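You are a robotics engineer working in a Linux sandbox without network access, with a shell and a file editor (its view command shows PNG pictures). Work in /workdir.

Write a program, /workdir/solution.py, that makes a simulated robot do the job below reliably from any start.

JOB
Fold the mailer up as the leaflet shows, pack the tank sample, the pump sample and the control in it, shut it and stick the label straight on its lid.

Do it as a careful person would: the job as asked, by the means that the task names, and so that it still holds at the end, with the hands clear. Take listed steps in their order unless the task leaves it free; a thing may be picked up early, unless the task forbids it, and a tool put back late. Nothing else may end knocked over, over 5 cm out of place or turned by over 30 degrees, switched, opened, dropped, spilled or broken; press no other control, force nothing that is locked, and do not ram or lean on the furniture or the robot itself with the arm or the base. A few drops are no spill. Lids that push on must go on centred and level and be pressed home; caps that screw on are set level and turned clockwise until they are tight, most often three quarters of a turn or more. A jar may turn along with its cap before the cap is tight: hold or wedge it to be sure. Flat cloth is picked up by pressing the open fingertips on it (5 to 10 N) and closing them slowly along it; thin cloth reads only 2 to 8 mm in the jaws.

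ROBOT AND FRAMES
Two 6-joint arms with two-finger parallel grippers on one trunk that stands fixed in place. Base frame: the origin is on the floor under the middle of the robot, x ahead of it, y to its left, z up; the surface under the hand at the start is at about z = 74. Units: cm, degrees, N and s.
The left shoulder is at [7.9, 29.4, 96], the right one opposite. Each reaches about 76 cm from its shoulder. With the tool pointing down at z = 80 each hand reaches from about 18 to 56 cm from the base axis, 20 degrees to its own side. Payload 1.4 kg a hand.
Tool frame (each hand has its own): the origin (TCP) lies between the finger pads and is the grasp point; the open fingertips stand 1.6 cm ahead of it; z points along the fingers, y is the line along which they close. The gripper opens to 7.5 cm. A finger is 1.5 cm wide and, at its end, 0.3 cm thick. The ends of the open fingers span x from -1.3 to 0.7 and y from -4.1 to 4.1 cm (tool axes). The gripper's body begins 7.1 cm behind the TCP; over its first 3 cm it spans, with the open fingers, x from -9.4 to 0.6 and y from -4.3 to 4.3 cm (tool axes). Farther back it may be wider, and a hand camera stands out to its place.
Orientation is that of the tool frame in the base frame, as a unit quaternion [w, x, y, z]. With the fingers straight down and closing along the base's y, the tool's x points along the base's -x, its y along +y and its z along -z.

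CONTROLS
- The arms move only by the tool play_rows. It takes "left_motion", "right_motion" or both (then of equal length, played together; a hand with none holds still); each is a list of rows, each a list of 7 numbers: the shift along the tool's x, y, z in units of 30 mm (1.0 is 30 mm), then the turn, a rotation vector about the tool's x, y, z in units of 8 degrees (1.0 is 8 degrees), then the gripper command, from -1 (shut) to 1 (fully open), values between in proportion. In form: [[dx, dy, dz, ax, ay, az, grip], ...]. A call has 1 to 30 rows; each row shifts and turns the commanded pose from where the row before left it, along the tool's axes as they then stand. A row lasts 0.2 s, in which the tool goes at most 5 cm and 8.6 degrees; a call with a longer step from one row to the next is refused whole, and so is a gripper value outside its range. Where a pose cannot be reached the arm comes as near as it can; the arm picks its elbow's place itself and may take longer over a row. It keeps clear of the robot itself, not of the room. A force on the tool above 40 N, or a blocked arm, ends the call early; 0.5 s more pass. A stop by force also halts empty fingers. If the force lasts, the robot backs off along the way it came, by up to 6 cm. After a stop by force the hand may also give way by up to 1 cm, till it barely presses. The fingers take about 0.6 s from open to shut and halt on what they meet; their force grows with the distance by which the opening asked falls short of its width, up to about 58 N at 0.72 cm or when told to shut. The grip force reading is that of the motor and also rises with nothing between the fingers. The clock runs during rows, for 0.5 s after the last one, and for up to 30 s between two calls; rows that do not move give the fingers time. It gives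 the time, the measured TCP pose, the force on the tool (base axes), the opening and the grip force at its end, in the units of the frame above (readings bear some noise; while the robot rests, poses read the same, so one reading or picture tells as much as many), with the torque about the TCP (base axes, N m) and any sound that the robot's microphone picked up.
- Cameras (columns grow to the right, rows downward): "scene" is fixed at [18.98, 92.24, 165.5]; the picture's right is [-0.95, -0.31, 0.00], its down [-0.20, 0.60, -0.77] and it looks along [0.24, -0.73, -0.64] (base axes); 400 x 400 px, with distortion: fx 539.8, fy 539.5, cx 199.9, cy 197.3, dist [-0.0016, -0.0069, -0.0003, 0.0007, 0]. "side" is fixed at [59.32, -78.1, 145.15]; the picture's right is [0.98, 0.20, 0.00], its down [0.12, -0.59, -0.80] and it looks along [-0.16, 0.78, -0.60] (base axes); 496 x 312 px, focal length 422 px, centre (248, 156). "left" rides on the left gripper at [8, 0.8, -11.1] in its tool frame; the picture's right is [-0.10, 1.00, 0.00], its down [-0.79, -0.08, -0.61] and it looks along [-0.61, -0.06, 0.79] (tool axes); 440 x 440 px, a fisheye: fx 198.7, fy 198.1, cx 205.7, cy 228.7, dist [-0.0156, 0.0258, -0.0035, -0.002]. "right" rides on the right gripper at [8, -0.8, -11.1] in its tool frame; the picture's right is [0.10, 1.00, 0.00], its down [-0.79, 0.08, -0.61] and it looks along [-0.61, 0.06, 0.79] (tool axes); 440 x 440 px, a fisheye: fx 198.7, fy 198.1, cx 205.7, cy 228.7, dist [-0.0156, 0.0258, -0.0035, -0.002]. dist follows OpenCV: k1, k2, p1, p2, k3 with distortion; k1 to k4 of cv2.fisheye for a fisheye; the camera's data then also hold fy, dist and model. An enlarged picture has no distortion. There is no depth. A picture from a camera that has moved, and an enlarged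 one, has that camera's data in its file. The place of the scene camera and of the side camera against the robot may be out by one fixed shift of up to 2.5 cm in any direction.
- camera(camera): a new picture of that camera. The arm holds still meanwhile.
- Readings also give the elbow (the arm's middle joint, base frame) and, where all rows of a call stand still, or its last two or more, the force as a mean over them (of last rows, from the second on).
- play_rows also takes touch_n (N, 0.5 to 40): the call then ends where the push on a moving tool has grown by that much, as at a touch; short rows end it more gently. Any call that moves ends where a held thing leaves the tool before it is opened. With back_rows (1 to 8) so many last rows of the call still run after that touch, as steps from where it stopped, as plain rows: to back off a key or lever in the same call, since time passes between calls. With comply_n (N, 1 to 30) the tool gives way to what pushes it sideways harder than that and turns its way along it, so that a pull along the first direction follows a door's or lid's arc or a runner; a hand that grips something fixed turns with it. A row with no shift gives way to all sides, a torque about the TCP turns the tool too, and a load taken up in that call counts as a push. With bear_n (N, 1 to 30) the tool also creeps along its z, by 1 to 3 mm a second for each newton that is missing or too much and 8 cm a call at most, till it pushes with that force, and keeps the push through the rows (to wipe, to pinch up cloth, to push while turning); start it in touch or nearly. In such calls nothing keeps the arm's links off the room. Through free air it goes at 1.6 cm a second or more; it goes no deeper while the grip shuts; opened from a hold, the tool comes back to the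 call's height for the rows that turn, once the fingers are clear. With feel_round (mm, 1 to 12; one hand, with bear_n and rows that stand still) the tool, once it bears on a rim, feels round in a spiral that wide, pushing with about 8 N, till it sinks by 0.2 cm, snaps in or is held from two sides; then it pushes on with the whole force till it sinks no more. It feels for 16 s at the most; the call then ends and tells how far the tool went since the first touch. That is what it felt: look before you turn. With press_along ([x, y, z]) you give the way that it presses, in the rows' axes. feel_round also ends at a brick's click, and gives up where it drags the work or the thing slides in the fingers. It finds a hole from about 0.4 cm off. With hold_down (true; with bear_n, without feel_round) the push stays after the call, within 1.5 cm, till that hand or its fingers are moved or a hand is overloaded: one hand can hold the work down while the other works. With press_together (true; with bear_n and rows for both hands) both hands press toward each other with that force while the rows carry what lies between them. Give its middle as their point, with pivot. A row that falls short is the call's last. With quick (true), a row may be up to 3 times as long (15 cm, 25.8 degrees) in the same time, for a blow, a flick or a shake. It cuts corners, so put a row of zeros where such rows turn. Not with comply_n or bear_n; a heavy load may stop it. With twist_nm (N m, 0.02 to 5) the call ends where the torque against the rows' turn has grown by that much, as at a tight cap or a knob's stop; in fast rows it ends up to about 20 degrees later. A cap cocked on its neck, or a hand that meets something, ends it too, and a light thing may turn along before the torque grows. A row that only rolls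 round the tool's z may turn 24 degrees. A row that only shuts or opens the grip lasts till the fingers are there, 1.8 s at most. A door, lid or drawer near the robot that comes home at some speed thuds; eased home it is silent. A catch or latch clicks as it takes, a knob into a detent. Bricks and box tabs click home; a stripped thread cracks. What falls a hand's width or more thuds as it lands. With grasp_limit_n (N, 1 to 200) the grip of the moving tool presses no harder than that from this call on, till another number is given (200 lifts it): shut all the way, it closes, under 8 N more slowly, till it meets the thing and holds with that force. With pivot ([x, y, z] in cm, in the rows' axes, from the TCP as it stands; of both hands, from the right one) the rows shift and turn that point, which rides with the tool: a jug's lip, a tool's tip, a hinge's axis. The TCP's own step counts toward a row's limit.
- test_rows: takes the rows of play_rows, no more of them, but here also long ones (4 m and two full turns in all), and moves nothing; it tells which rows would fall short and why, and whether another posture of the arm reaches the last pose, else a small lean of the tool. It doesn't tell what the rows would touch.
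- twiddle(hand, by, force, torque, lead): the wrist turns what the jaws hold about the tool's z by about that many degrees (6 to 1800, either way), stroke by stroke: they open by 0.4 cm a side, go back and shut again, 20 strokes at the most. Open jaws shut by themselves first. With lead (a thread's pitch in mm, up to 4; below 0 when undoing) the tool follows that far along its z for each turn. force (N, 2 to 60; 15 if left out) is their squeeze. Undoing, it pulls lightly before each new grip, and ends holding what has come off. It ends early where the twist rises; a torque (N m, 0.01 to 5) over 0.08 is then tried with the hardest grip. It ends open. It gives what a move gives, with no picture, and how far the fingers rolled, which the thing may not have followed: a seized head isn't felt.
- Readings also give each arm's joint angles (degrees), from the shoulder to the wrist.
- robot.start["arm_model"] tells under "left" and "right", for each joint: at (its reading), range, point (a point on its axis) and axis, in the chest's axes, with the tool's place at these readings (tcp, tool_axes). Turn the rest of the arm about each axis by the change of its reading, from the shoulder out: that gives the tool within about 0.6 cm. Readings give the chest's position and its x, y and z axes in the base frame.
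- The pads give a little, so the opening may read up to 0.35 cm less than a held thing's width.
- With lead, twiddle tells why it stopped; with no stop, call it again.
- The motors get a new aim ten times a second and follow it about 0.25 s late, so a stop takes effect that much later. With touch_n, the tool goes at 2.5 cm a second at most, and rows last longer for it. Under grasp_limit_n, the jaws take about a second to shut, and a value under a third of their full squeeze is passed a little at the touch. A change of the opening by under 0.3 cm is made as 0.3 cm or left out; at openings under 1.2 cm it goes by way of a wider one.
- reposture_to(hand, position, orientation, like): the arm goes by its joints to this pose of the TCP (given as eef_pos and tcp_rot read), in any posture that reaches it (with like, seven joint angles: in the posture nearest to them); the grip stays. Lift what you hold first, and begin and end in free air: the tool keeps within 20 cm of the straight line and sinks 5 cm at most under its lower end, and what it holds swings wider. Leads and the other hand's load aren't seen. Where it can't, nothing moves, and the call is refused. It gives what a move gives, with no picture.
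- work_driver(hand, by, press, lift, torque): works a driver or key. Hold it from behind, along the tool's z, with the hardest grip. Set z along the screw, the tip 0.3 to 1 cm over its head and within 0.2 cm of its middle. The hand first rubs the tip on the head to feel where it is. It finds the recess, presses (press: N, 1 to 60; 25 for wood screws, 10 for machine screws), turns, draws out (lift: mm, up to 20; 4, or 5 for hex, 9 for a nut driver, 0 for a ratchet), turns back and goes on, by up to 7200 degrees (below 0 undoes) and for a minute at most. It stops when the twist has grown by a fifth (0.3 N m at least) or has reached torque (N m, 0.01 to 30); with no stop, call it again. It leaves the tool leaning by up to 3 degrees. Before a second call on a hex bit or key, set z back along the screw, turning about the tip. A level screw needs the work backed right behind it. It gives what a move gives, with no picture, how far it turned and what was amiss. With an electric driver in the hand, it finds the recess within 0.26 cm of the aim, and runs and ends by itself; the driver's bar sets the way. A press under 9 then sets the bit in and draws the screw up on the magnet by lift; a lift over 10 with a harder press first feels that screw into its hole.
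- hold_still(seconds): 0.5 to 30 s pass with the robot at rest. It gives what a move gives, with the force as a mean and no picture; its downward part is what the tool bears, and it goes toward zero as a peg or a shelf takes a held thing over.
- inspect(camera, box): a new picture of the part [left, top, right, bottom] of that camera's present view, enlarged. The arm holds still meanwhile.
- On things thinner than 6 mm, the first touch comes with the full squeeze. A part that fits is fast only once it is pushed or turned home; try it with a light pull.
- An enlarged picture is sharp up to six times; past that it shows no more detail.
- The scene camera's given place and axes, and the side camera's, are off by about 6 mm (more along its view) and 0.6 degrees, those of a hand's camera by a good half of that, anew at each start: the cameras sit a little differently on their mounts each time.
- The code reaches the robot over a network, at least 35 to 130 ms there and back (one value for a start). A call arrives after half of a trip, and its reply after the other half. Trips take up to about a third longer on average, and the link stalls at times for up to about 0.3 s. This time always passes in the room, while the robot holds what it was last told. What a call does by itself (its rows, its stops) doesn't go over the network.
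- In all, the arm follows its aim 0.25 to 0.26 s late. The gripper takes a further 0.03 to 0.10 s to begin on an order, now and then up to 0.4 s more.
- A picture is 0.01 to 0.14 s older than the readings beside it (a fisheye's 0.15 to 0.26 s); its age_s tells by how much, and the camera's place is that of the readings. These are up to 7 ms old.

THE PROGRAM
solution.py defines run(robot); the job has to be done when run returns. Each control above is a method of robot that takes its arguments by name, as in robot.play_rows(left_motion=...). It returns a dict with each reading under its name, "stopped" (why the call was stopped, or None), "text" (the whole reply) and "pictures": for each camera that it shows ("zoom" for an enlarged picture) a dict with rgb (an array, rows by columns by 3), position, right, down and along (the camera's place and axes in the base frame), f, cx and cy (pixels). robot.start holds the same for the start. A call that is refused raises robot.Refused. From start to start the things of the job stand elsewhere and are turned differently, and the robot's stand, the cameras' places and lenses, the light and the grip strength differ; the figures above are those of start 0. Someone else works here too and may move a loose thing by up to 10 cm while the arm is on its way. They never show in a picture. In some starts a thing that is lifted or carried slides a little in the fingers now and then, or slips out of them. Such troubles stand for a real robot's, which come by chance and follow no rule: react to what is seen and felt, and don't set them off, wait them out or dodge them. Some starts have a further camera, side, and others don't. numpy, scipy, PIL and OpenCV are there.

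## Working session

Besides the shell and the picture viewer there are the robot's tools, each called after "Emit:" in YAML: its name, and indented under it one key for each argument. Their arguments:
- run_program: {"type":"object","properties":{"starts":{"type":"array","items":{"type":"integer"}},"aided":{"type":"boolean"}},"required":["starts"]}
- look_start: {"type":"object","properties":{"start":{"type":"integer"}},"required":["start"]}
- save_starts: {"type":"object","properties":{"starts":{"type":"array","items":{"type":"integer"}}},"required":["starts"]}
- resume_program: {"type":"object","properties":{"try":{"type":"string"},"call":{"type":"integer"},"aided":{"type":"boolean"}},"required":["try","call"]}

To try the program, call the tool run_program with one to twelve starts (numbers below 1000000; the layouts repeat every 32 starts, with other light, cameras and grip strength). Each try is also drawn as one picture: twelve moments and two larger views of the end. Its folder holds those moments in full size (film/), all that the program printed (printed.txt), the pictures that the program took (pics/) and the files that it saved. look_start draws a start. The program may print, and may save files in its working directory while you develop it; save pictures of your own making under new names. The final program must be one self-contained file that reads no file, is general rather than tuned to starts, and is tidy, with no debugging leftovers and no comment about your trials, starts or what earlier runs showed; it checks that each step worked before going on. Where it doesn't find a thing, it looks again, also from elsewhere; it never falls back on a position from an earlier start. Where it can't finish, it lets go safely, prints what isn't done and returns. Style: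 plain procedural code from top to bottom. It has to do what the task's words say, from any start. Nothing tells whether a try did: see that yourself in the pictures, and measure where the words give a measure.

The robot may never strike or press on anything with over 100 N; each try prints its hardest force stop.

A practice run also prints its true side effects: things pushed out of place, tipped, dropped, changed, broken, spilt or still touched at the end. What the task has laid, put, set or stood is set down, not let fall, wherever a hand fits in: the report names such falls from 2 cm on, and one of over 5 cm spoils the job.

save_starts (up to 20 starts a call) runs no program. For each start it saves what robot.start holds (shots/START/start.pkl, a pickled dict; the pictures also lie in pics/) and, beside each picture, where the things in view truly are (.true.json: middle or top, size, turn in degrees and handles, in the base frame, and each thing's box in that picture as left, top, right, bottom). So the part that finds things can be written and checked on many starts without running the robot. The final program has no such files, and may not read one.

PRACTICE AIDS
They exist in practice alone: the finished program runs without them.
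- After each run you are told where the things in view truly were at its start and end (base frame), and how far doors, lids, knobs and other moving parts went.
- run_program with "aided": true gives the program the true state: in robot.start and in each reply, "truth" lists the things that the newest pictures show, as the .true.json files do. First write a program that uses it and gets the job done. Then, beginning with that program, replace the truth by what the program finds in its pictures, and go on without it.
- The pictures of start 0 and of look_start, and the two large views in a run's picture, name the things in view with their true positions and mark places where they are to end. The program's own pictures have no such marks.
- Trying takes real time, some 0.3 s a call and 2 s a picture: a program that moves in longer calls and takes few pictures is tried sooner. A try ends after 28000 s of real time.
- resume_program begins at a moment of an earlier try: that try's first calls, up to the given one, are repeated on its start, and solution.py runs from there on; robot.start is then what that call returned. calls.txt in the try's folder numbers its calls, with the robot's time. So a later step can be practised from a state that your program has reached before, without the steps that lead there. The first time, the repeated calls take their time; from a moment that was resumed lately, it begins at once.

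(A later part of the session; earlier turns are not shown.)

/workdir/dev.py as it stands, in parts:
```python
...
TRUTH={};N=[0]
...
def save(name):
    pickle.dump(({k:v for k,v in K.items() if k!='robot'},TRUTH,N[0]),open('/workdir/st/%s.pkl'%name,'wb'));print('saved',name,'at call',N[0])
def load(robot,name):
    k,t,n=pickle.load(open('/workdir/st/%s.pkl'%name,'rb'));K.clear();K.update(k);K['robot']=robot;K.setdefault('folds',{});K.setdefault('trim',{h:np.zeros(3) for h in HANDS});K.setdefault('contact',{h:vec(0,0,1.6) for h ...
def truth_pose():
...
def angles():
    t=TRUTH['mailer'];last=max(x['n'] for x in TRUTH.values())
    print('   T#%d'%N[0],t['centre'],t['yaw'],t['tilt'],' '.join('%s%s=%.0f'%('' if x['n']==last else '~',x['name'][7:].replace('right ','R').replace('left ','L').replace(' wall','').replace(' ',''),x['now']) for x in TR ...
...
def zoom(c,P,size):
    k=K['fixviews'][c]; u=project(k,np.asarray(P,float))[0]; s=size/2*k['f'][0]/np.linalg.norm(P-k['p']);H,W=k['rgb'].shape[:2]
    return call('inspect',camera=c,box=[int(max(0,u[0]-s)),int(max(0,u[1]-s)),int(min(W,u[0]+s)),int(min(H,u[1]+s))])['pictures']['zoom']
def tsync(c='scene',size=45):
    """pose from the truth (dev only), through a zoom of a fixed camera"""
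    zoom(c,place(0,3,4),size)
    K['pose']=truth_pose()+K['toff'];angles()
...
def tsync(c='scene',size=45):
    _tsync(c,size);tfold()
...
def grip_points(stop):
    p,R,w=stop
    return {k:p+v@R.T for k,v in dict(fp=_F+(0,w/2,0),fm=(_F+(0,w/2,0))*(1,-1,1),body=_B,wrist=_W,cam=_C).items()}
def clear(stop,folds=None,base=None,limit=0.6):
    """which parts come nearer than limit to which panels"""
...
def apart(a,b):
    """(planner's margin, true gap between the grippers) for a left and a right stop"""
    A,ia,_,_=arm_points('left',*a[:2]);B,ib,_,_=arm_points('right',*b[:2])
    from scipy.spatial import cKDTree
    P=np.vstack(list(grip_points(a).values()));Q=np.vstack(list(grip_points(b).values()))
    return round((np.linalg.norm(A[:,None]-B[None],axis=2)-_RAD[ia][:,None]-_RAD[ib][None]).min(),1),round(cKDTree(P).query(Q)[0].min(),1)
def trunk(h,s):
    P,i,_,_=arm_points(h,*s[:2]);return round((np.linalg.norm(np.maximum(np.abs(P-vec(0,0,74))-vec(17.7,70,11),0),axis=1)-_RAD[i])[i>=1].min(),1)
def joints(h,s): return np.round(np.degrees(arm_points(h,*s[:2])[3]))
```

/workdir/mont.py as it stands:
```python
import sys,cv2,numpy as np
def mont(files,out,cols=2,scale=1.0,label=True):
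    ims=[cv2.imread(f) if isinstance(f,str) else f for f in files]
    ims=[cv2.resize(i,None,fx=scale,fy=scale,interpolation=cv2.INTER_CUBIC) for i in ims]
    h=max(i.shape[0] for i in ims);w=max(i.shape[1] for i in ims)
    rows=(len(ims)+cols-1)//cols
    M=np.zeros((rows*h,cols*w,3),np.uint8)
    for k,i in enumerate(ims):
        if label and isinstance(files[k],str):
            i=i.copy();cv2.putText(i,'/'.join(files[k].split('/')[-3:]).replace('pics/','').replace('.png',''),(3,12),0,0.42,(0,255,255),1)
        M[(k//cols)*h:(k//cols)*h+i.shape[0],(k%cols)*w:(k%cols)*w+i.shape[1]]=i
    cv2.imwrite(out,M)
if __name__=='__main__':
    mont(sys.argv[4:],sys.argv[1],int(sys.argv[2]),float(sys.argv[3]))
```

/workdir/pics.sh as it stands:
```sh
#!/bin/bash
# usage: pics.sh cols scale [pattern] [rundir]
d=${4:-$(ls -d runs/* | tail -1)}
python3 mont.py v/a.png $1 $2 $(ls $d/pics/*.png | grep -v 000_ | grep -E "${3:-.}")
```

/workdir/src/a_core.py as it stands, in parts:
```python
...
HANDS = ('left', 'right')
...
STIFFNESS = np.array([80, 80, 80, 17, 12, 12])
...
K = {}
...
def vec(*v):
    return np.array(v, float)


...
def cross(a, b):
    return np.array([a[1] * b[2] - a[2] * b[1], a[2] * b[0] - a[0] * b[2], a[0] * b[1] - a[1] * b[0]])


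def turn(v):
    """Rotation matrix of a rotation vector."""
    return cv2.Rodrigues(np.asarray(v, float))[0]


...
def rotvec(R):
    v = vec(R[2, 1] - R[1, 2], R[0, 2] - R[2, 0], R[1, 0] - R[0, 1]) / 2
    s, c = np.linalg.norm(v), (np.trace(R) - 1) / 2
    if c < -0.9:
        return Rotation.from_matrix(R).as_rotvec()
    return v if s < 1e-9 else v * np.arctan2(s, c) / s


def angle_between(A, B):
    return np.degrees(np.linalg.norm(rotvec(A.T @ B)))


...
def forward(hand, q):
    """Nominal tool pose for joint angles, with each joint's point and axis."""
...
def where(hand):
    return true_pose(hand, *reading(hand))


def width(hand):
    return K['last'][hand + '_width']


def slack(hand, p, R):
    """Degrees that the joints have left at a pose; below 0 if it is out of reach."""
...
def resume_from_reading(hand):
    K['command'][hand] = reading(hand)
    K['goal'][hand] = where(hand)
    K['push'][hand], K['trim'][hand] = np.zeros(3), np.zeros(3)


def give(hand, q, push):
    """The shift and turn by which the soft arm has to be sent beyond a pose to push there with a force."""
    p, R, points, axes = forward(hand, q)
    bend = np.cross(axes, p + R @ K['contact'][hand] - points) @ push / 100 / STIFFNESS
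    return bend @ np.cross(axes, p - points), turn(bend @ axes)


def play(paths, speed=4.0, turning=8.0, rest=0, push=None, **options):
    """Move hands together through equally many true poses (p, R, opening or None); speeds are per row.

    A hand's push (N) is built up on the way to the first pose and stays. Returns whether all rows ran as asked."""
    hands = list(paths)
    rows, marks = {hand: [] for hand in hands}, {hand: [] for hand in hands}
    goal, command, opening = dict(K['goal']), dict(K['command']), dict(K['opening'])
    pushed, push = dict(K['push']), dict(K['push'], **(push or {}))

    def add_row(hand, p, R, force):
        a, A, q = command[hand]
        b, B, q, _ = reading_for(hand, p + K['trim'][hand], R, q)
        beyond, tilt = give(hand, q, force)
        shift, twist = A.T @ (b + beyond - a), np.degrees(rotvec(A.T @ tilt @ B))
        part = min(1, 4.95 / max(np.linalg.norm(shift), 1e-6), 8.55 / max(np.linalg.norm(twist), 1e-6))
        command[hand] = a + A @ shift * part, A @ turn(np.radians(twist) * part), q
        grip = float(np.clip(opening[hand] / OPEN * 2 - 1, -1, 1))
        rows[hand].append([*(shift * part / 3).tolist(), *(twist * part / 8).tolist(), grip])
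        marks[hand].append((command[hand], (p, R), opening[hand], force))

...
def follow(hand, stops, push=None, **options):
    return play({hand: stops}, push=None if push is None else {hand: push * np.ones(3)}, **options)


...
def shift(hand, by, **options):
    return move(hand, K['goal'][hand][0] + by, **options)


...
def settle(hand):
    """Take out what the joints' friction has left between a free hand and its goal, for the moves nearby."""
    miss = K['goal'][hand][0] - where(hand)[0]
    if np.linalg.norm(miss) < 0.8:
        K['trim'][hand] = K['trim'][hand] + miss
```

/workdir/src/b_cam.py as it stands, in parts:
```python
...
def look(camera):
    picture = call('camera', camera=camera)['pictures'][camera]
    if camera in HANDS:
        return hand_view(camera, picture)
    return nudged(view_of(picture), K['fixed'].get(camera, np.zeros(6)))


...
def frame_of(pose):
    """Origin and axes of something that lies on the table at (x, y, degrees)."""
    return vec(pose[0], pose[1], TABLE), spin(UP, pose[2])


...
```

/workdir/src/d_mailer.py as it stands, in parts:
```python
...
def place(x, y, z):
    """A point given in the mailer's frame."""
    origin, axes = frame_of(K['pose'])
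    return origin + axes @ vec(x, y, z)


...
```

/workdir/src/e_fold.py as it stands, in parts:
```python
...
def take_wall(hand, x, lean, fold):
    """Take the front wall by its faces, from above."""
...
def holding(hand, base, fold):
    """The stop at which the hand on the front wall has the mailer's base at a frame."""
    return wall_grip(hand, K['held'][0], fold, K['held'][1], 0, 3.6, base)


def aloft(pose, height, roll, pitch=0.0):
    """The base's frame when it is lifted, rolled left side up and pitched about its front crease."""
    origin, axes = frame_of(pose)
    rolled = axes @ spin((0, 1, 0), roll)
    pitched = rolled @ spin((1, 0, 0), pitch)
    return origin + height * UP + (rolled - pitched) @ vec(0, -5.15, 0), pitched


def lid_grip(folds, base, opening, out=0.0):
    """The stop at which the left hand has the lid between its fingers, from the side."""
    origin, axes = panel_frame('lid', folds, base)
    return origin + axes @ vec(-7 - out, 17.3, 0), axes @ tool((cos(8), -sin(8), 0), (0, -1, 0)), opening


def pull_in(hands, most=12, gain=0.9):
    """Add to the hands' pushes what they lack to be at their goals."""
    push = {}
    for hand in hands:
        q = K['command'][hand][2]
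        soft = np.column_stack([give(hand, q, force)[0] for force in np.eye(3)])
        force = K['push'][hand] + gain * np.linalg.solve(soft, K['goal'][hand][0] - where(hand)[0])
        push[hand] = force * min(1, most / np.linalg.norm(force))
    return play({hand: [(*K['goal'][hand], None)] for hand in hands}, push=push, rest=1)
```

View /workdir/v/a.png

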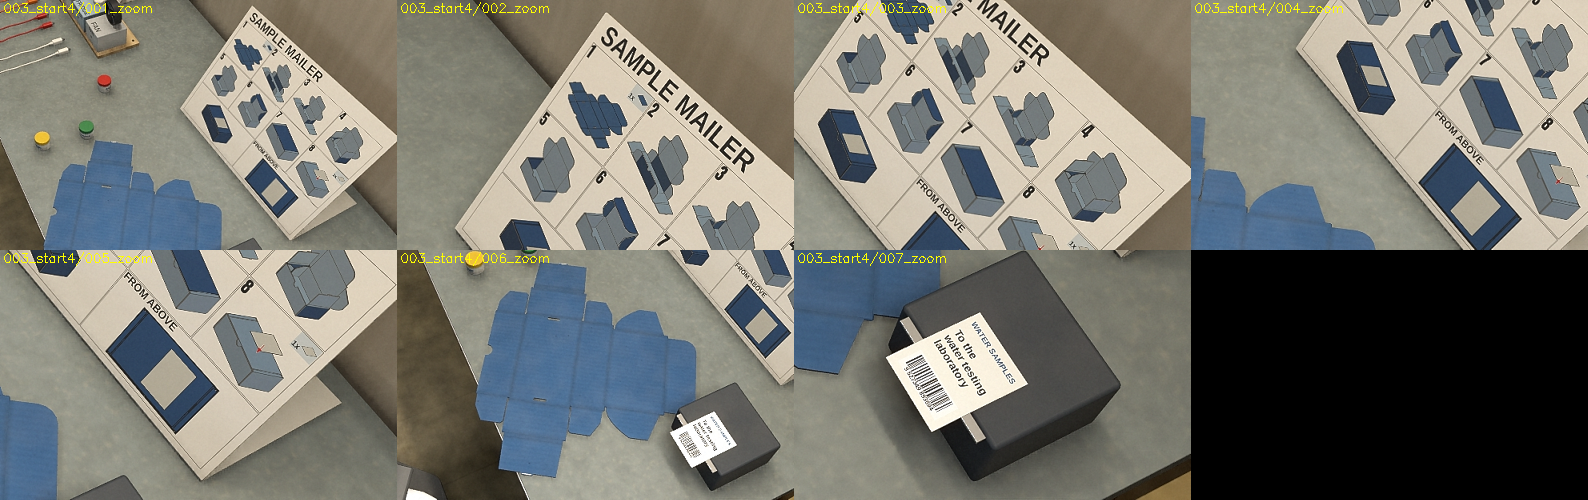

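```bash
cd /workdir; cat > solution.py <<'E'
import sys; sys.path.insert(0,'/workdir')
from dev import *
def st(t):
    zoom('scene',vec(42,0,88),50);angles()
    print('   ',t,*['%s lag=%s/%.1f w=%.2f push=%s'%(h[0],where(h)[0]-K['goal'][h][0],angle_between(where(h)[1],K['goal'][h][1]),width(h),np.round(K['push'][h],1)) for h in HANDS])
def run(robot):
    load(robot,'pried');tsync()
    f0=K['folds']['front']
    take_wall('right',4.5,10,f0+8);st('taken')
    flat=frame_of(K['pose'])
    assert follow('right',[holding('right',flat,f) for f in (70,80,90,100,105)],push=-4*UP,turning=6);st('105')
    follow('right',[holding('right',flat,f) for f in (90,75,58)],push=0,turning=6)
    W=vec(37,-2,-70)
    def both(tau,f,b,l,w=0,out=0,z=14):
        base=aloft(W,z,17,f-tau);return holding('right',base,f),lid_grip(dict(front=f,back=b,lid=l),base,w,out)
    def go(steps,**o):
        S=[both(*s) for s in steps];ok=play({'right':[s[0] for s in S],'left':[s[1] for s in S]},**o);assert ok
    def lerp(a,b,n): return [tuple(np.array(a)+(np.array(b)-np.array(a))*k/n) for k in range(1,n+1)]
    shift('right',12*UP,speed=1.5)
    assert follow('right',[both(54,54,0,0)[0]],speed=2,turning=5,rest=2);st('aloft')
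    f0=TRUTH['mailer front wall']['now']
    a=both(54,f0,0,0,OPEN,12)[1]
    assert follow('left',[(a[0]+12*UP,a[1],OPEN),a]);look('left')
    go([(54,f0,0,0,OPEN,0)],speed=2);st('forked');look('left')
    go([(54,f0,0,0,0,0)],rest=2);st('clamped');save('clamped')
    assert width('left')>0.1
    go(lerp((54,f0,0,0),(100,138,20,-10),6),speed=2,turning=6);st('p1')
    pull_in(HANDS);st('p1b')
    pull_in(HANDS);st('p1c')
    go(lerp((100,138,20,-10),(85,90,138,-50),6),speed=2,turning=6,push={h:np.zeros(3) for h in HANDS});st('p2')
    pull_in(HANDS);st('p2b')
    pull_in(HANDS);st('p2c')
    go(lerp((85,90,138,-50),(75,76,76,-20),4),speed=2,turning=6,push={h:np.zeros(3) for h in HANDS});st('p3')
    go([(75,76,76,-20,6,0),(75,76,76,-20,6,12)],speed=2);st('free')
E
```

```text
(no output)
```

Emit:
resume_program:
  try: "030_start29"
  call: 58
  aided: true

```text
start 29: the program crashed; ended at 105 s after 12 calls; force stops 0; side effects: lab box front is still touched; picture: runs/035_start29/film.png
truly, at the start (base frame, cm): mailer middle [39.6, -6.9, 74.1], turned -90.0 degrees; tank sample middle [58.1, 24.5, 75.7], turned -67.0 degrees; mailer inside top [40.0, -6.9, 74.3], turned -90.0 degrees; pump sample middle [47.1, 17.0, 75.7], turned -46.0 degrees; control middle [58.3, 9.7, 75.7], turned 124.0 degrees; label middle [48.1, -35.8, 81.5], turned -74.0 degrees; mailer right outer wall middle [39.6, -18.6, 74.1], turned to -0.0 degrees (shut 90.0, open 0.0); mailer right front ear middle [31.7, -17.6, 74.1], turned to -0.0 degrees (shut 90.0, open 0.0); mailer right wall top middle [39.6, -21.9, 74.1], turned to -0.0 degrees (shut 90.0, open 0.0); red lead middle [38.4, 56.0, 74.2]; mailer right inner wall middle [39.6, -25.0, 74.1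], turned to -0.0 degrees (shut 90.0, open 0.0); white lead middle [38.4, 44.0, 74.2]; mailer front wall middle [31.6, -6.9, 74.1], turned to 0.0 degrees (shut 90.0, open 0.0); mailer right back ear middle [47.5, -17.6, 74.1], turned to 0.0 degrees (shut 90.0, open 0.0); mailer back wall middle [47.7, -6.9, 74.1], turned to -0.0 degrees (shut 90.0, open 0.0); red plug middle [50.4, 53.8, 74.6], turned -90.0 degrees
truly, at the end (base frame, cm): mailer middle [37.3, -1.6, 85.6], turned -70.0 degrees; tank sample middle [58.1, 24.5, 75.7], turned -67.0 degrees; mailer inside top [37.7, -1.5, 85.6], turned -70.0 degrees; pump sample middle [47.1, 17.0, 75.7], turned -46.0 degrees; control middle [57.4, 11.5, 75.7], turned 119.0 degrees; label middle [48.1, -35.8, 81.5], turned -74.0 degrees; mailer front wall middle [31.6, -4.9, 89.6], turned to 35.0 degrees (shut 90.0, open 0.0); mailer right front ear middle [35.2, -14.5, 86.4], turned to 0.0 degrees (shut 90.0, open 0.0); mailer right outer wall middle [41.2, -12.2, 82.3], turned to 0.5 degrees (shut 90.0, open 0.0); mailer right wall top middle [42.2, -15.1, 81.4], turned to -0.1 degrees (shut 90.0, open 0.0); mailer left front ear middle [28.2, 4.8, 92.5], turned to 0.0 degrees (shut 90.0, open 0.0); mailer right inner wall middle [43.3, -18.0, 80.5], turned to -0.0 degrees (shut 90.0, open 0.0); mailer back wall middle [44.2, 1.7, 83.0], turned to 0.2 degrees (shut 90.0, open 0.0); mailer right back ear middle [47.6, -8.1, 80.0], turned to 0.4 degrees (shut 90.0, open 0.0); mailer left outer wall middle [33.5, 9.0, 88.9], turned to 0.1 degrees (shut 90.0, open 0.0); mailer left inner wall middle [31.4, 14.8, 90.8], turned to -0.0 degrees (shut 90.0, open 0.0)
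truly, parts that move: mailer right outer wall turns from 90 (shut) to 0 (open) degrees: -0 at the start, -0 to 0.5 on the way, 0.5 at the end; mailer right front ear turns from 90 (shut) to 0 (open) degrees: -0 at the start, -0 to -0 on the way, 0 at the end; mailer right wall top turns from 90 (shut) to 0 (open) degrees: -0 at the start, -0.1 to -0 on the way, -0.1 at the end; mailer right inner wall turns from 90 (shut) to 0 (open) degrees: -0 at the start, -0 to -0 on the way, -0 at the end; mailer front wall turns from 90 (shut) to 0 (open) degrees: 0 at the start, 0 to 103.1 on the way, 35 at the end; mailer right back ear turns from 90 (shut) to 0 (open) degrees: 0 at the start, 0 to 0.4 on the way, 0.4 at the end; mailer back wall turns from 90 (shut) to 0 (open) degrees: -0 at the start, -0 to 0.3 on the way, 0.2 at the end; mailer left front ear turns from 90 (shut) to 0 (open) degrees: 0 at the start, 0 to 0 on the way, 0 at the end
   T#59 [42.6, -6.8, 74.2] -90.0 0 front=51
   T#63 [43.1, -6.6, 74.2] -90.0 0 front=58
    taken l lag=[-0.1   0.1  -0.15]/0.2 w=7.49 push=[0. 0. 0.] r lag=[0.35 0.18 0.32]/0.7 w=0.20 push=[0. 0. 0.]
   T#65 [43.1, -6.6, 74.1] -90.0 0 front=103
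    105 l lag=[-0.1   0.1  -0.15]/0.2 w=7.49 push=[0. 0. 0.] r lag=[0.22 0.17 0.15]/1.1 w=0.20 push=[ 0.  0. -4.]
   T#69 [37.3, -1.6, 85.6] -70.0 26 front=35
    aloft l lag=[-0.1   0.1  -0.14]/0.2 w=7.49 push=[0. 0. 0.] r lag=[-0.27 -0.19 -0.54]/1.2 w=0.20 push=[0. 0. 0.]
   ! 70 left hand out of reach, approached as far as the arm can: row 5 (row 5: joint 4 at its end (1 is at the shoulder); short by 1.1 cm and 4.0 degrees)
Traceback (most recent call last):
  File "solution.py", line 23, in run
    assert follow('left',[(a[0]+12*UP,a[1],OPEN),a]);look('left')
           ~~~~~~^^^^^^^^^^^^^^^^^^^^^^^^^^^^^^^^^^^
AssertionError
```

```bash
cd /workdir; sed -i 's/tool((cos(8), -sin(8), 0), (0, -1, 0))/tool((cos(10), -sin(10), 0), (0, -1, 0))/' src/e_fold.py; cat > planB.py <<'E'
from dev import *
load(None,'cal396')
K['held']=(4.5,10)
for W in [(37,0,-90),(37,-5,-90),(37,-5,-80),(34,0,-90),(40,-3,-80),(40,5,-90)]:
    print(W)
    for tau,f,b,l,w,roll,H,out in[(62,62,0,0,6,22,4.9,10),(62,62,0,0,6,22,4.9,0),(100,138,20,-10,.3,14,5,0),(88,88,138,-50,.3,14,5,0),(80,80,75,-20,5,10,2.5,0),(80,80,75,-20,5,10,2.5,9)]:
        folds=dict(front=f,back=b,lid=l);base=aloft(vec(*W),H,roll,f-tau)
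        r=holding('right',base,f);a=lid_grip(folds,base,w,out)
        print('  ',(tau,f,b,l),'slack %.0f %.0f'%(slack('left',*a[:2]),slack('right',*r[:2])),joints('left',a),apart(a,r),trunk('right',r),
          [c for c in clear(a,folds,base,1.0) if not(c[0]=='f' and('lid' in c or 'wing' in c))],[c for c in clear(r,folds,base,1.0) if not(c[0]=='f' and 'front' in c)],'grip low %.1f'%(np.vstack(list(grip_points(a).values()))[:,2].min()-TABLE))
E
python3 planB.py | sed 's/np.float64//g'
```

```text
(37, 0, -90)
   (62, 62, 0, 0) slack 8 13 [ -0.  81.  25.  80.  24. -19.] ((28.8), (28.0)) 4.9 [] [] grip low 7.8
   (62, 62, 0, 0) slack 11 13 [ 9. 86. 25. 69. 21.  3.] ((24.1), (24.2)) 4.9 [] [] grip low 4.1
   (100, 138, 20, -10) slack 12 54 [ 16.  47.  60.  52.  22. -25.] ((8.1), (8.1)) 13.7 ['fp-tuck 0.4', 'fm-tuck 0.4'] ['fm-base 1.0'] grip low 19.6
   (88, 88, 138, -50) slack 20 41 [ 20.  18. 118.   7.  30. -48.] ((6.6), (3.2)) 11.4 ['fp-tuck 0.4', 'fm-tuck 0.4'] [] grip low 12.7
   (80, 80, 75, -20) slack 9 36 [ 13.  49.  76.  34.  19. -34.] ((15.8), (10.8)) 8.4 [] [] grip low 10.4
   (80, 80, 75, -20) slack 8 36 [  2.  55.  61.  76.  18. -67.] ((20.2), (15.3)) 8.4 [] [] grip low 12.0
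(37, -5, -90)
   (62, 62, 0, 0) slack 10 5 [ 5. 82. 25. 78. 22. -8.] ((30.6), (28.0)) 4.9 [] [] grip low 7.8
   (62, 62, 0, 0) slack -12 5 [14. 97.  2. 69. 22. 15.] ((25.8), (24.2)) 4.9 [] [] grip low 4.1
   (100, 138, 20, -10) slack 15 47 [ 21.  48.  60.  40.  25. -13.] ((8.1), (8.1)) 13.8 ['fp-tuck 0.4', 'fm-tuck 0.4'] ['fm-base 1.0'] grip low 19.6
   (88, 88, 138, -50) slack 25 34 [ 27.  21. 116.  -2.  35. -38.] ((6.6), (3.2)) 11.4 ['fp-tuck 0.4', 'fm-tuck 0.4'] [] grip low 12.7
   (80, 80, 75, -20) slack 12 27 [ 19.  49.  78.  19.  22. -19.] ((15.8), (10.8)) 8.5 [] [] grip low 10.4
   (80, 80, 75, -20) slack 8 27 [  8.  50.  71.  53.  18. -48.] ((20.2), (15.3)) 8.5 [] [] grip low 12.0
(37, -5, -80)
   (62, 62, 0, 0) slack 11 5 [ 1. 69. 50. 60. 21.  4.] ((30.3), (28.0)) 6.0 [] [] grip low 7.8
   (62, 62, 0, 0) slack 13 5 [11. 73. 52. 31. 23. 28.] ((25.5), (24.2)) 6.0 [] [] grip low 4.1
   (100, 138, 20, -10) slack 20 47 [20. 36. 83. 16. 30.  2.] ((7.9), (8.1)) 14.6 ['fp-tuck 0.4', 'fm-tuck 0.4'] ['fm-base 1.0'] grip low 19.6
   (88, 88, 138, -50) slack 35 38 [ 30.  16. 125. -16.  45. -26.] ((6.4), (3.2)) 12.3 ['fp-tuck 0.4', 'fm-tuck 0.4'] [] grip low 12.7
   (80, 80, 75, -20) slack 17 28 [17. 40. 98. -6. 27. -3.] ((15.5), (10.8)) 9.3 [] [] grip low 10.4
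   (80, 80, 75, -20) slack 11 28 [  7.  34. 101.  17.  21. -24.] ((19.9), (15.3)) 9.3 [] [] grip low 12.0
(34, 0, -90)
   (62, 62, 0, 0) slack 5 10 [ -0.  81.  25.  83.  24. -22.] ((29.6), (28.0)) 2.8 [] [] grip low 7.8
   (62, 62, 0, 0) slack 11 10 [10. 84. 28. 69. 21.  2.] ((24.9), (24.2)) 2.8 [] [] grip low 4.1
   (100, 138, 20, -10) slack 13 47 [ 17.  39.  75.  43.  23. -22.] ((8.2), (8.1)) 11.1 ['fp-tuck 0.4', 'fm-tuck 0.4'] ['fm-base 1.0'] grip low 19.6
   (88, 88, 138, -50) slack 21 36 [ 22.  13. 126.   2.  31. -45.] ((6.6), (3.2)) 8.9 ['fp-tuck 0.4', 'fm-tuck 0.4'] [] grip low 12.7
   (80, 80, 75, -20) slack 9 31 [ 14.  43.  89.  26.  19. -31.] ((15.9), (10.8)) 5.8 [] [] grip low 10.4
   (80, 80, 75, -20) slack 8 31 [  2.  47.  76.  69.  18. -66.] ((20.2), (15.3)) 5.8 [] [] grip low 12.0
(40, -3, -80)
   (62, 62, 0, 0) slack 11 13 [-1. 81. 26. 76. 21. -0.] ((30.3), (28.0)) 8.6 [] [] grip low 7.8
   (62, 62, 0, 0) slack -0 13 [ 8. 92. 14. 55. 23. 23.] ((25.4), (24.2)) 8.6 [] [] grip low 4.1
   (100, 138, 20, -10) slack 18 44 [16. 42. 72. 26. 28. -3.] ((7.9), (8.1)) 17.4 ['fp-tuck 0.4', 'fm-tuck 0.4'] ['fm-base 1.0'] grip low 19.6
   (88, 88, 138, -50) slack 31 47 [ 25.  19. 120. -11.  41. -30.] ((6.4), (3.2)) 15.0 ['fp-tuck 0.4', 'fm-tuck 0.4'] [] grip low 12.7
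   (80, 80, 75, -20) slack 15 37 [14. 45. 88.  4. 25. -9.] ((15.5), (10.8)) 12.1 [] [] grip low 10.4
   (80, 80, 75, -20) slack 9 37 [  4.  40.  88.  30.  19. -32.] ((19.9), (15.3)) 12.1 [] [] grip low 12.0
(40, 5, -90)
   (62, 62, 0, 0) slack -2 27 [ -5.  88.  12.  88.  25. -19.] ((25.3), (28.0)) 7.3 [] [] grip low 7.8
   (62, 62, 0, 0) slack -1 27 [ 4. 91. 13. 74. 22.  2.] ((20.7), (24.2)) 7.3 [] [] grip low 4.1
   (100, 138, 20, -10) slack 7 51 [  9.  62.  31.  81.  21. -41.] ((8.2), (8.1)) 16.5 ['fp-tuck 0.4', 'fm-tuck 0.4'] ['fm-base 1.0'] grip low 19.6
   (88, 88, 138, -50) slack 16 57 [ 11.  23. 109.  25.  26. -64.] ((6.7), (3.2)) 14.0 ['fp-tuck 0.4', 'fm-tuck 0.4'] [] grip low 12.7
   (80, 80, 75, -20) slack 8 51 [  6.  61.  54.  65.  18. -53.] ((15.8), (10.8)) 11.2 [] [] grip low 10.4
   (80, 80, 75, -20) slack 0 51 [ -4.  72.  24.  88.  20. -81.] ((20.2), (15.3)) 11.2 [] [] grip low 12.0
```

```bash
cd /workdir; cat > solution.py <<'E'
import sys; sys.path.insert(0,'/workdir')
from dev import *
def st(t):
    zoom('scene',vec(42,0,84),48);angles()
    print('   ',t,*['%s lag=%s/%.1f w=%.2f push=%s'%(h[0],np.round(where(h)[0]-K['goal'][h][0],1),angle_between(where(h)[1],K['goal'][h][1]),width(h),np.round(K['push'][h])) for h in HANDS])
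def run(robot):
    load(robot,'pried');tsync()
    f0=K['folds']['front']
    take_wall('right',4.5,10,f0+8)
    W=vec(37,-1,-75)
    def both(tau,f,b,l,roll,H,w=0,out=0,W=W):
        base=aloft(W,H,roll,f-tau);return holding('right',base,f),lid_grip(dict(front=f,back=b,lid=l),base,w,out)
    def go(steps,**o):
        S=[both(*s) for s in steps];ok=play({'right':[s[0] for s in S],'left':[s[1] for s in S]},**o);assert ok
    def lerp(a,b,n): return [tuple(np.array(a)+(np.array(b)-np.array(a))*k/n) for k in range(1,n+1)]
    assert follow('right',[both(66,66,0,0,r,13*sin(r),W=K['pose'])[0] for r in (0,7,14,22)]+[both(66,66,0,0,22,4.9)[0]],speed=2,turning=5,rest=1)
    settle('right');shift('right',0);st('rolled')
    F=(66,66,0,0,22,4.9)
    a=both(*F,6,10)[1]
    assert follow('left',[(a[0]+12*UP,a[1],6),a]);look('left')
    go([(*F,6,0)],speed=2);st('forked');look('left')
    go([(*F,0,0)],rest=2);st('clamped');save('clamped')
    assert width('left')>0.1
    P1=(100,138,20,-10,14,5);P2=(88,88,138,-50,14,5);P3=(80,80,75,-20,10,2.5)
    go(lerp(F,P1,6),speed=2,turning=6);st('p1')
    pull_in(HANDS);st('p1b')
    pull_in(HANDS);st('p1c')
    go(lerp(P1,P2,6),speed=2,turning=6,push={h:np.zeros(3) for h in HANDS});st('p2')
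    pull_in(HANDS);st('p2b')
    pull_in(HANDS);st('p2c')
    go(lerp(P2,P3,4),speed=2,turning=6,push={h:np.zeros(3) for h in HANDS});st('p3')
    go([(*P3,5,0),(*P3,5,9)],speed=2);st('free')
E
```

```text
(no output)
```

Emit:
resume_program:
  try: "030_start29"
  call: 58
  aided: true

```text
start 29: the program crashed; ended at 120 s after 29 calls; force stops 0; side effects: lab box front is still touched; lab box lid is still touched; picture: runs/036_start29/film.png
truly, at the start (base frame, cm): mailer middle [39.6, -6.9, 74.1], turned -90.0 degrees; tank sample middle [58.1, 24.5, 75.7], turned -67.0 degrees; mailer inside top [40.0, -6.9, 74.3], turned -90.0 degrees; pump sample middle [47.1, 17.0, 75.7], turned -46.0 degrees; control middle [58.3, 9.7, 75.7], turned 124.0 degrees; label middle [48.1, -35.8, 81.5], turned -74.0 degrees; mailer right outer wall middle [39.6, -18.6, 74.1], turned to -0.0 degrees (shut 90.0, open 0.0); mailer right front ear middle [31.7, -17.6, 74.1], turned to -0.0 degrees (shut 90.0, open 0.0); mailer right wall top middle [39.6, -21.9, 74.1], turned to -0.0 degrees (shut 90.0, open 0.0); red lead middle [38.4, 56.0, 74.2]; mailer right inner wall middle [39.6, -25.0, 74.1], turned to -0.0 degrees (shut 90.0, open 0.0); white lead middle [38.4, 44.0, 74.2]; mailer front wall middle [31.6, -6.9, 74.1], turned to 0.0 degrees (shut 90.0, open 0.0); mailer right back ear middle [47.5, -17.6, 74.1], turned to 0.0 degrees (shut 90.0, open 0.0); mailer back wall middle [47.7, -6.9, 74.1], turned to -0.0 degrees (shut 90.0, open 0.0); red plug middle [50.4, 53.8, 74.6], turned -90.0 degrees
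truly, at the end (base frame, cm): mailer middle [38.1, -1.5, 77.0], turned -75.0 degrees; tank sample middle [58.1, 24.5, 75.7], turned -67.0 degrees; mailer inside top [38.5, -1.4, 77.2], turned -75.0 degrees; pump sample middle [47.1, 17.0, 75.7], turned -46.0 degrees; control middle [58.3, 9.7, 75.7], turned 124.0 degrees; label middle [48.1, -35.8, 81.5], turned -74.0 degrees; mailer left lid wing middle [47.9, 9.6, 87.1], turned to 1.2 degrees (shut 90.0, open 0.0); mailer front wall middle [32.8, -3.3, 79.2], turned to 87.5 degrees (shut 90.0, open 0.0); mailer right front ear middle [35.5, -13.5, 77.3], turned to -0.2 degrees (shut 90.0, open 0.0); mailer lid middle [50.3, 0.2, 85.4], turned to 18.4 degrees (shut 90.0, open 0.0); mailer left back ear middle [42.5, 10.2, 81.1], turned to 0.2 degrees (shut 90.0, open 0.0); mailer right outer wall middle [41.0, -12.7, 75.2], turned to 2.9 degrees (shut 90.0, open 0.0); mailer tuck flap middle [54.5, 0.2, 91.6], turned to -1.3 degrees (shut 90.0, open 0.0); mailer back wall middle [45.3, 0.0, 79.4], turned to 32.5 degrees (shut 90.0, open 0.0); mailer right wall top middle [41.8, -15.8, 74.8], turned to 3.2 degrees (shut 90.0, open 0.0); mailer right back ear middle [47.8, -10.3, 77.5], turned to 1.4 degrees (shut 90.0, open 0.0)
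truly, parts that move: mailer right outer wall turns from 90 (shut) to 0 (open) degrees: -0 at the start, -0.4 to 2.9 on the way, 2.9 at the end; mailer right front ear turns from 90 (shut) to 0 (open) degrees: -0 at the start, -8.3 to 0.2 on the way, -0.2 at the end; mailer right wall top turns from 90 (shut) to 0 (open) degrees: -0 at the start, -0.1 to 10.4 on the way, 3.2 at the end; mailer right inner wall turns from 90 (shut) to 0 (open) degrees: -0 at the start, -0 to 7.3 on the way, 7.3 at the end; mailer front wall turns from 90 (shut) to 0 (open) degrees: 0 at the start, 0 to 140.7 on the way, 87.5 at the end; mailer right back ear turns from 90 (shut) to 0 (open) degrees: 0 at the start, 0 to 1.4 on the way, 1.4 at the end; mailer back wall turns from 90 (shut) to 0 (open) degrees: -0 at the start, -0 to 68.8 on the way, 32.5 at the end; mailer left front ear turns from 90 (shut) to 0 (open) degrees: 0 at the start, 0 to 0 on the way, 0 at the end
g=[ 0.9 -0.3  0.4]/2.9 w=0.20 push=[0. 0. 0.]
saved clamped at call 72
   T#74 [37.4, -2.2, 82.4] -75.0 42 Rfrontear=-3 Rwalltop=1 ~Rinner=7 front=138 Rbackear=1 back=8 Llidwing=1
    p1 l lag=[ 0.2  0.7 -0.8]/1.0 w=0.23 push=[0. 0. 0.] r lag=[ 0.1 -0.1  0.3]/0.8 w=0.23 push=[0. 0. 0.]
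   T#76 [37.3, -2.3, 82.3] -76.0 43 Rfrontear=-6 Rwalltop=1 ~Rinner=7 front=139 Rbackear=1 back=8 Llidwing=2
    p1b l lag=[ 0.1  0.5 -0.8]/0.6 w=0.23 push=[ 0. -2.  1.] r lag=[ 0.2 -0.1  0.2]/0.7 w=0.23 push=[ 0.  1. -2.]
   T#78 [37.3, -2.4, 82.2] -76.0 44 Rfrontear=-8 Rwalltop=1 ~Rinner=7 front=141 Rbackear=1 back=8 lid=-2 Llidwing=1
    p1c l lag=[-0.1  0.2 -0.7]/0.6 w=0.23 push=[ 1. -4.  2.] r lag=[ 0.2 -0.1 -0. ]/0.7 w=0.23 push=[-0.  1. -3.]
   T#80 [34.5, -4.0, 79.7] -73.0 36 Router=2 Rfrontear=-2 Rwalltop=2 ~Rinner=7 front=130 Rbackear=1 back=14 lid=44 Llidwing=2
    p2 l lag=[ 2.3 -0.1  2.6]/7.1 w=0.23 push=[0. 0. 0.] r lag=[-2.1 -2.1 -1.6]/7.1 w=0.23 push=[0. 0. 0.]
   T#82 [34.4, -3.8, 79.6] -73.0 35 Router=2 Rfrontear=-2 Rwalltop=2 ~Rinner=7 front=128 Rbackear=1 back=14 lid=47 Llidwing=2
    p2b l lag=[2.3 0.  2.3]/7.3 w=0.23 push=[-2. -2. -5.] r lag=[-2.1 -2.  -1.5]/6.9 w=0.23 push=[3. 3. 1.]
   T#84 [35.7, -2.6, 78.0] -73.0 15 Router=2 Rfrontear=-1 Rwalltop=4 ~Rinner=7 front=103 Rbackear=1 back=69 lid=16 Llidwing=4 tuckflap=-6
    p2c l lag=[1.8 0.3 0.5]/6.0 w=0.23 push=[-4. -3. -8.] r lag=[-1.7 -1.5 -1.5]/5.4 w=0.23 push=[5. 6. 2.]
   T#86 [37.2, -2.2, 77.6] -76.0 18 Router=3 Rfrontear=-1 Rwalltop=3 ~Rinner=7 front=98 Rbackear=1 back=32 lid=10 Llidwing=3 tuckflap=-1
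    p3 l lag=[0.5 0.2 0.3]/2.8 w=0.23 push=[0. 0. 0.] r lag=[-0.7 -0.9 -0.1]/3.2 w=0.20 push=[0. 0. 0.]
   ! 87 left hand out of reach, approached as far as the arm can: row 1 (row 1: the arm can't take that pose from this posture; short by 0.0 cm and 4.0 degrees)
Traceback (most recent call last):
  File "solution.py", line 32, in run
    go([(*P3,5,0),(*P3,5,9)],speed=2);st('free')
    ~~^^^^^^^^^^^^^^^^^^^^^^^^^^^^^^^
  File "solution.py", line 14, in go
    S=[both(*s) for s in steps];ok=play({'right':[s[0] for s in S],'left':[s[1] for s in S]},**o);assert ok
                                                                                                         ^^
AssertionError
```

```bash
cd /workdir; ./pics.sh 5 0.62
```

```text
(no output)
```

View /workdir/v/a.png

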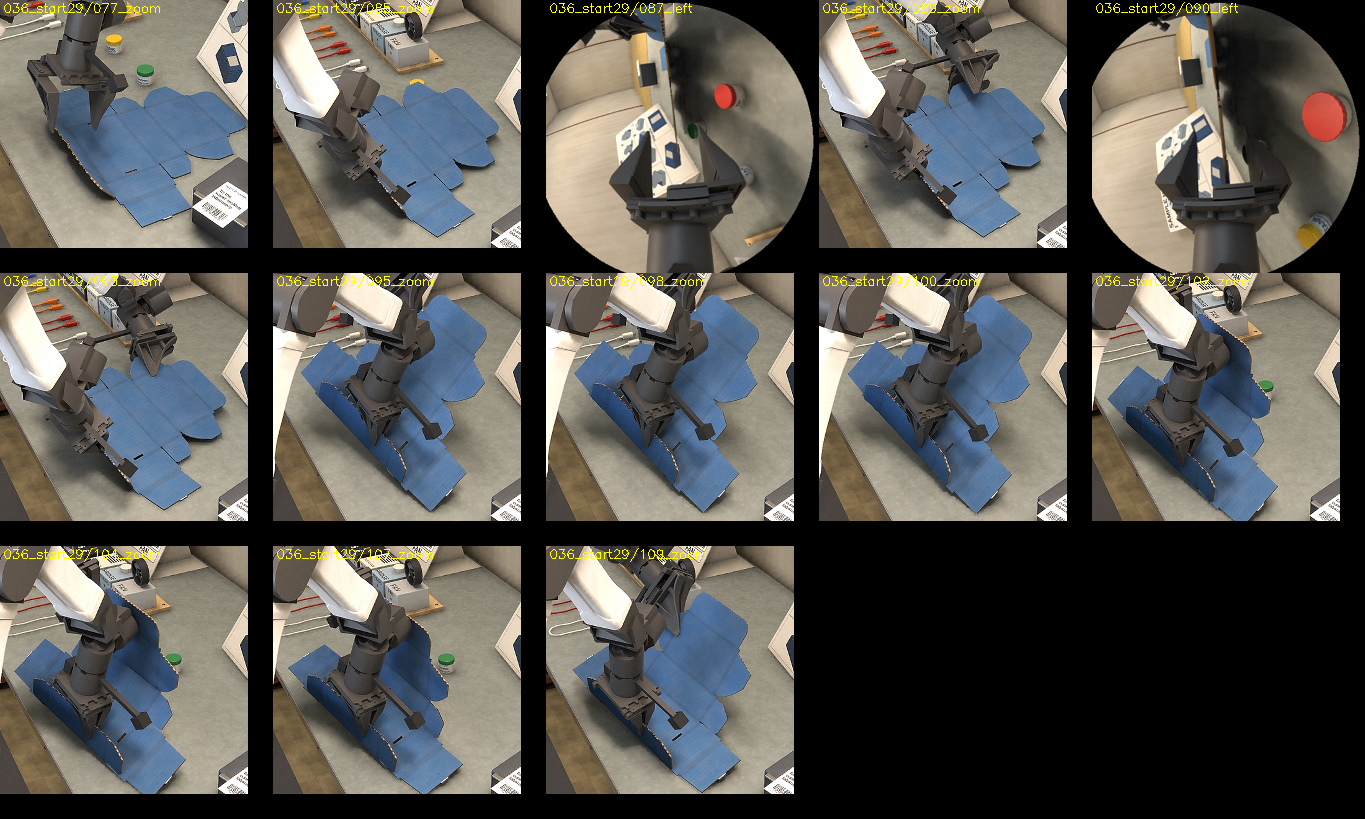

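```bash
cd /workdir; python3 - <<'E'
import re
s=open('src/a_core.py').read()
s=s.replace("K['push'][hand], K['trim'][hand] = np.zeros(3), np.zeros(3)","K['push'][hand], K['trim'][hand] = np.zeros(6), np.zeros(3)")
s=s.replace('''    """The shift and turn by which the soft arm has to be sent beyond a pose to push there with a force."""
    p, R, points, axes = forward(hand, q)
    bend = np.cross(axes, p + R @ K['contact'][hand] - points) @ push / 100 / STIFFNESS
    return bend @ np.cross(axes, p - points), turn(bend @ axes)
''','''    """The shift and turn by which the soft arm has to be sent beyond a pose to push there with a force and a moment."""
    p, R, points, axes = forward(hand, q)
    bend = (np.cross(axes, p + R @ K['contact'][hand] - points) @ push[:3] / 100 + axes @ push[3:]) / STIFFNESS
    return np.r_[bend @ np.cross(axes, p - points), bend @ axes]
''')
s=s.replace("pushed, push = dict(K['push']), dict(K['push'], **(push or {}))","pushed = dict(K['push'])\n    push = dict(pushed, **{hand: np.r_[force, np.zeros(6)][:6] for hand, force in (push or {}).items()})")
s=s.replace('''        beyond, tilt = give(hand, q, force)
        shift, twist = A.T @ (b + beyond - a), np.degrees(rotvec(A.T @ tilt @ B))''','''        beyond = give(hand, q, force)
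        shift, twist = A.T @ (b + beyond[:3] - a), np.degrees(rotvec(A.T @ turn(beyond[3:]) @ B))''')
s=s.replace("{hand: push * np.ones(3)}","{hand: push}")
s+='''

def lag(hand):
    """The shift and turn from where a hand is to its goal."""
    (p, R), (a, A) = K['goal'][hand], where(hand)
    return np.r_[p - a, rotvec(R @ A.T)]


def needed_push(hand, most):
    """The push that would bring a loaded hand to its goal, up to a force."""
    soft = np.column_stack([give(hand, K['command'][hand][2], load) for load in np.eye(6)])
    scale = vec(1, 1, 1, 0.05, 0.05, 0.05)
    A = soft * scale / scale[:, None]
    push = K['push'][hand] + scale * np.linalg.solve(A.T @ A + 1e-4 * np.eye(6), A.T @ (lag(hand) / scale))
    return push * min(1, most / np.linalg.norm(push[:3]))
'''
open('src/a_core.py','w').write(s)
s=open('src/e_fold.py').read()
s=s[:s.index('\n\ndef pull_in')]
open('src/e_fold.py','w').write(s)
s=open('dev.py').read()
s=s.replace("TRUTH.update(t);N[0]=n","K['push']={h:np.r_[v,np.zeros(3)][:6] for h,v in K['push'].items()};TRUTH.update(t);N[0]=n")
s+='''
def st(t='',pic=True,size=44,c='scene',at=None):
    if pic: zoom(c,place(0,2,6) if at is None else at,size)
    angles()
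    print('   ',t,*['%s lag=%s/%.1f w=%.2f push=%s'%(h[0],np.round(-lag(h)[:3],1),np.degrees(np.linalg.norm(lag(h)[3:])),width(h),np.round(K['push'][h],1)) for h in HANDS if np.abs(K['push'][h]).max()>0 or np.linalg.norm(lag(h)[:3])>0.4 or width(h)<7])
def lerp(a,b,n): return [tuple(np.array(a)+(np.array(b)-np.array(a))*k/n) for k in range(1,n+1)]
np.set_printoptions(precision=2,suppress=True,linewidth=180,formatter={'float':lambda x:'%g'%round(x+0.0,2)})
'''
open('dev.py','w').write(s)
E
cat > solution.py <<'E'
import sys; sys.path.insert(0,'/workdir')
from dev import *
def run(robot):
    load(robot,'clamped')
    W=vec(37,-1,-75);K['pose']=W
    def both(tau,f,b,l,roll,H,w=0,out=0,W=W):
        base=aloft(W,H,roll,f-tau);return holding('right',base,f),lid_grip(dict(front=f,back=b,lid=l),base,w,out)
    def go(steps,**o):
        S=[both(*s) for s in steps];ok=play({'right':[s[0] for s in S],'left':[s[1] for s in S]},**o);assert ok
    P=[(66,66,0,0,22,4.9),(100,138,15,0,16,5),(100,141,42,-10,16,5),(96,120,70,-12,16,5),(92,102,100,-24,16,5),(88,90,125,-40,16,5),(88,88,138,-50,16,5)]
    for k,(a,b) in enumerate(zip(P,P[1:])):
        go(lerp(a,b,5 if k==0 else 2),speed=2,turning=6,rest=1,push={h:needed_push(h,20)*(k>0) for h in HANDS});st('to%d'%k,False)
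        go([b],push={h:needed_push(h,20) for h in HANDS},rest=1);st('pull',k in(1,3,5))
    go([b],push={h:needed_push(h,20) for h in HANDS},rest=1);st('pull',False)
    P3=(80,80,75,-20,16,4)
    go(lerp(b,P3,4),speed=2,turning=6,push={h:0 for h in HANDS});st('p3')
    go([(*P3,5,0),(*P3,5,9)],speed=2);st('free')
E
```

```text
(no output)
```

Emit:
resume_program:
  try: "036_start29"
  call: 72
  aided: true

```text
start 29: the program crashed; ended at 111 s after 4 calls; force stops 0; side effects: lab box front is still touched; lab box lid is still touched; lab box left dust is still touched; picture: runs/037_start29/film.png
truly, at the start (base frame, cm): mailer middle [39.6, -6.9, 74.1], turned -90.0 degrees; tank sample middle [58.1, 24.5, 75.7], turned -67.0 degrees; mailer inside top [40.0, -6.9, 74.3], turned -90.0 degrees; pump sample middle [47.1, 17.0, 75.7], turned -46.0 degrees; control middle [58.3, 9.7, 75.7], turned 124.0 degrees; label middle [48.1, -35.8, 81.5], turned -74.0 degrees; mailer right outer wall middle [39.6, -18.6, 74.1], turned to -0.0 degrees (shut 90.0, open 0.0); mailer right front ear middle [31.7, -17.6, 74.1], turned to -0.0 degrees (shut 90.0, open 0.0); mailer right wall top middle [39.6, -21.9, 74.1], turned to -0.0 degrees (shut 90.0, open 0.0); red lead middle [38.4, 56.0, 74.2]; mailer right inner wall middle [39.6, -25.0, 74.1], turned to -0.0 degrees (shut 90.0, open 0.0); white lead middle [38.4, 44.0, 74.2]; mailer front wall middle [31.6, -6.9, 74.1], turned to 0.0 degrees (shut 90.0, open 0.0); mailer right back ear middle [47.5, -17.6, 74.1], turned to 0.0 degrees (shut 90.0, open 0.0); mailer back wall middle [47.7, -6.9, 74.1], turned to -0.0 degrees (shut 90.0, open 0.0); red plug middle [50.4, 53.8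, 74.6], turned -90.0 degrees
truly, at the end (base frame, cm): mailer middle [37.1, -2.0, 82.5], turned -71.0 degrees; tank sample middle [58.1, 24.5, 75.7], turned -67.0 degrees; mailer inside top [37.3, -2.1, 82.9], turned -71.0 degrees; pump sample middle [47.1, 17.0, 75.7], turned -46.0 degrees; control middle [58.3, 9.7, 75.7], turned 124.0 degrees; label middle [48.1, -35.8, 81.5], turned -74.0 degrees; mailer left lid wing middle [43.2, 5.2, 98.3], turned to 1.8 degrees (shut 90.0, open 0.0); mailer front wall middle [33.8, -2.9, 81.8], turned to 141.2 degrees (shut 90.0, open 0.0); mailer right front ear middle [36.6, -12.6, 78.3], turned to -9.7 degrees (shut 90.0, open 0.0); mailer lid middle [46.2, -3.6, 95.1], turned to 12.9 degrees (shut 90.0, open 0.0); mailer right outer wall middle [40.4, -12.7, 78.9], turned to 6.6 degrees (shut 90.0, open 0.0); mailer left back ear middle [39.3, 7.4, 91.6], turned to 0.2 degrees (shut 90.0, open 0.0); mailer tuck flap middle [49.0, -5.1, 101.9], turned to -0.0 degrees (shut 90.0, open 0.0); mailer right wall top middle [41.1, -15.8, 78.1], turned to 3.1 degrees (shut 90.0, open 0.0); mailer back wall middle [42.6, -2.3, 88.2], turned to 15.9 degrees (shut 90.0, open 0.0); mailer right back ear middle [45.7, -11.9, 84.6], turned to 1.4 degrees (shut 90.0, open 0.0)
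truly, parts that move: mailer right outer wall turns from 90 (shut) to 0 (open) degrees: -0 at the start, -0 to 6.6 on the way, 6.6 at the end; mailer right front ear turns from 90 (shut) to 0 (open) degrees: -0 at the start, -9.7 to 0.2 on the way, -9.7 at the end; mailer right wall top turns from 90 (shut) to 0 (open) degrees: -0 at the start, -0.1 to 10.4 on the way, 3.1 at the end; mailer right inner wall turns from 90 (shut) to 0 (open) degrees: -0 at the start, -0 to 7.3 on the way, 7.3 at the end; mailer front wall turns from 90 (shut) to 0 (open) degrees: 0 at the start, 0 to 141.2 on the way, 141.2 at the end; mailer right back ear turns from 90 (shut) to 0 (open) degrees: 0 at the start, 0 to 1.4 on the way, 1.4 at the end; mailer back wall turns from 90 (shut) to 0 (open) degrees: -0 at the start, -0 to 16.1 on the way, 15.9 at the end; mailer left front ear turns from 90 (shut) to 0 (open) degrees: 0 at the start, 0 to 0 on the way, 0 at the end
   T#73 [37.6, -2.3, 82.3] -75.0 42 Router=2 Rfrontear=-4 Rwalltop=2 ~Rinner=7 front=138 Rbackear=1 back=9 lid=3 Llidwing=1
    to0 l lag=[0.1 0.5 -0.8]/1.3 w=0.23 push=[0 0 0 0 0 0] r lag=[0.3 -0.1 0.2]/1.0 w=0.20 push=[0 0 0 0 0 0]
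   T#74 [37.6, -2.4, 82.3] -76.0 43 Router=2 Rfrontear=-6 Rwalltop=2 ~Rinner=7 front=139 Rbackear=1 back=9 lid=3 Llidwing=1
    pull l lag=[0 0.3 -0.4]/0.8 w=0.23 push=[-1.3 -2 2 0.5 -0.1 0.3] r lag=[0.3 -0.1 0.2]/0.7 w=0.23 push=[-0.7 1.9 -0.9 -0.4 -0.1 0.1]
   ! 75 the right forearm leant on something, up to 7 N
   T#75 [37.1, -2.0, 82.5] -72.0 47 Router=6 Rfrontear=-10 Rwalltop=3 ~Rinner=7 front=141 Rbackear=1 back=16 lid=12 Llidwing=2
    to1 l lag=[1.4 1.4 -0.8]/4.6 w=0.23 push=[-0.9 -3.1 2.7 0.4 -0.1 0.4] r lag=[0.3 0.3 0.1]/3.0 w=0.23 push=[-1.6 3.3 -1.9 -0.6 -0.2 0.1]
   ! 76 left hand out of reach, approached as far as the arm can: row 1 (row 1: the arm would meet the other arm; short by 1.5 cm and 3.0 degrees) | the right forearm leant on something, up to 9 N
Traceback (most recent call last):
  File "solution.py", line 13, in run
    go([b],push={h:needed_push(h,20) for h in HANDS},rest=1);st('pull',k in(1,3,5))
    ~~^^^^^^^^^^^^^^^^^^^^^^^^^^^^^^^^^^^^^^^^^^^^^^^^^^^^^^
  File "solution.py", line 9, in go
    S=[both(*s) for s in steps];ok=play({'right':[s[0] for s in S],'left':[s[1] for s in S]},**o);assert ok
                                                                                                         ^^
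AssertionError
```

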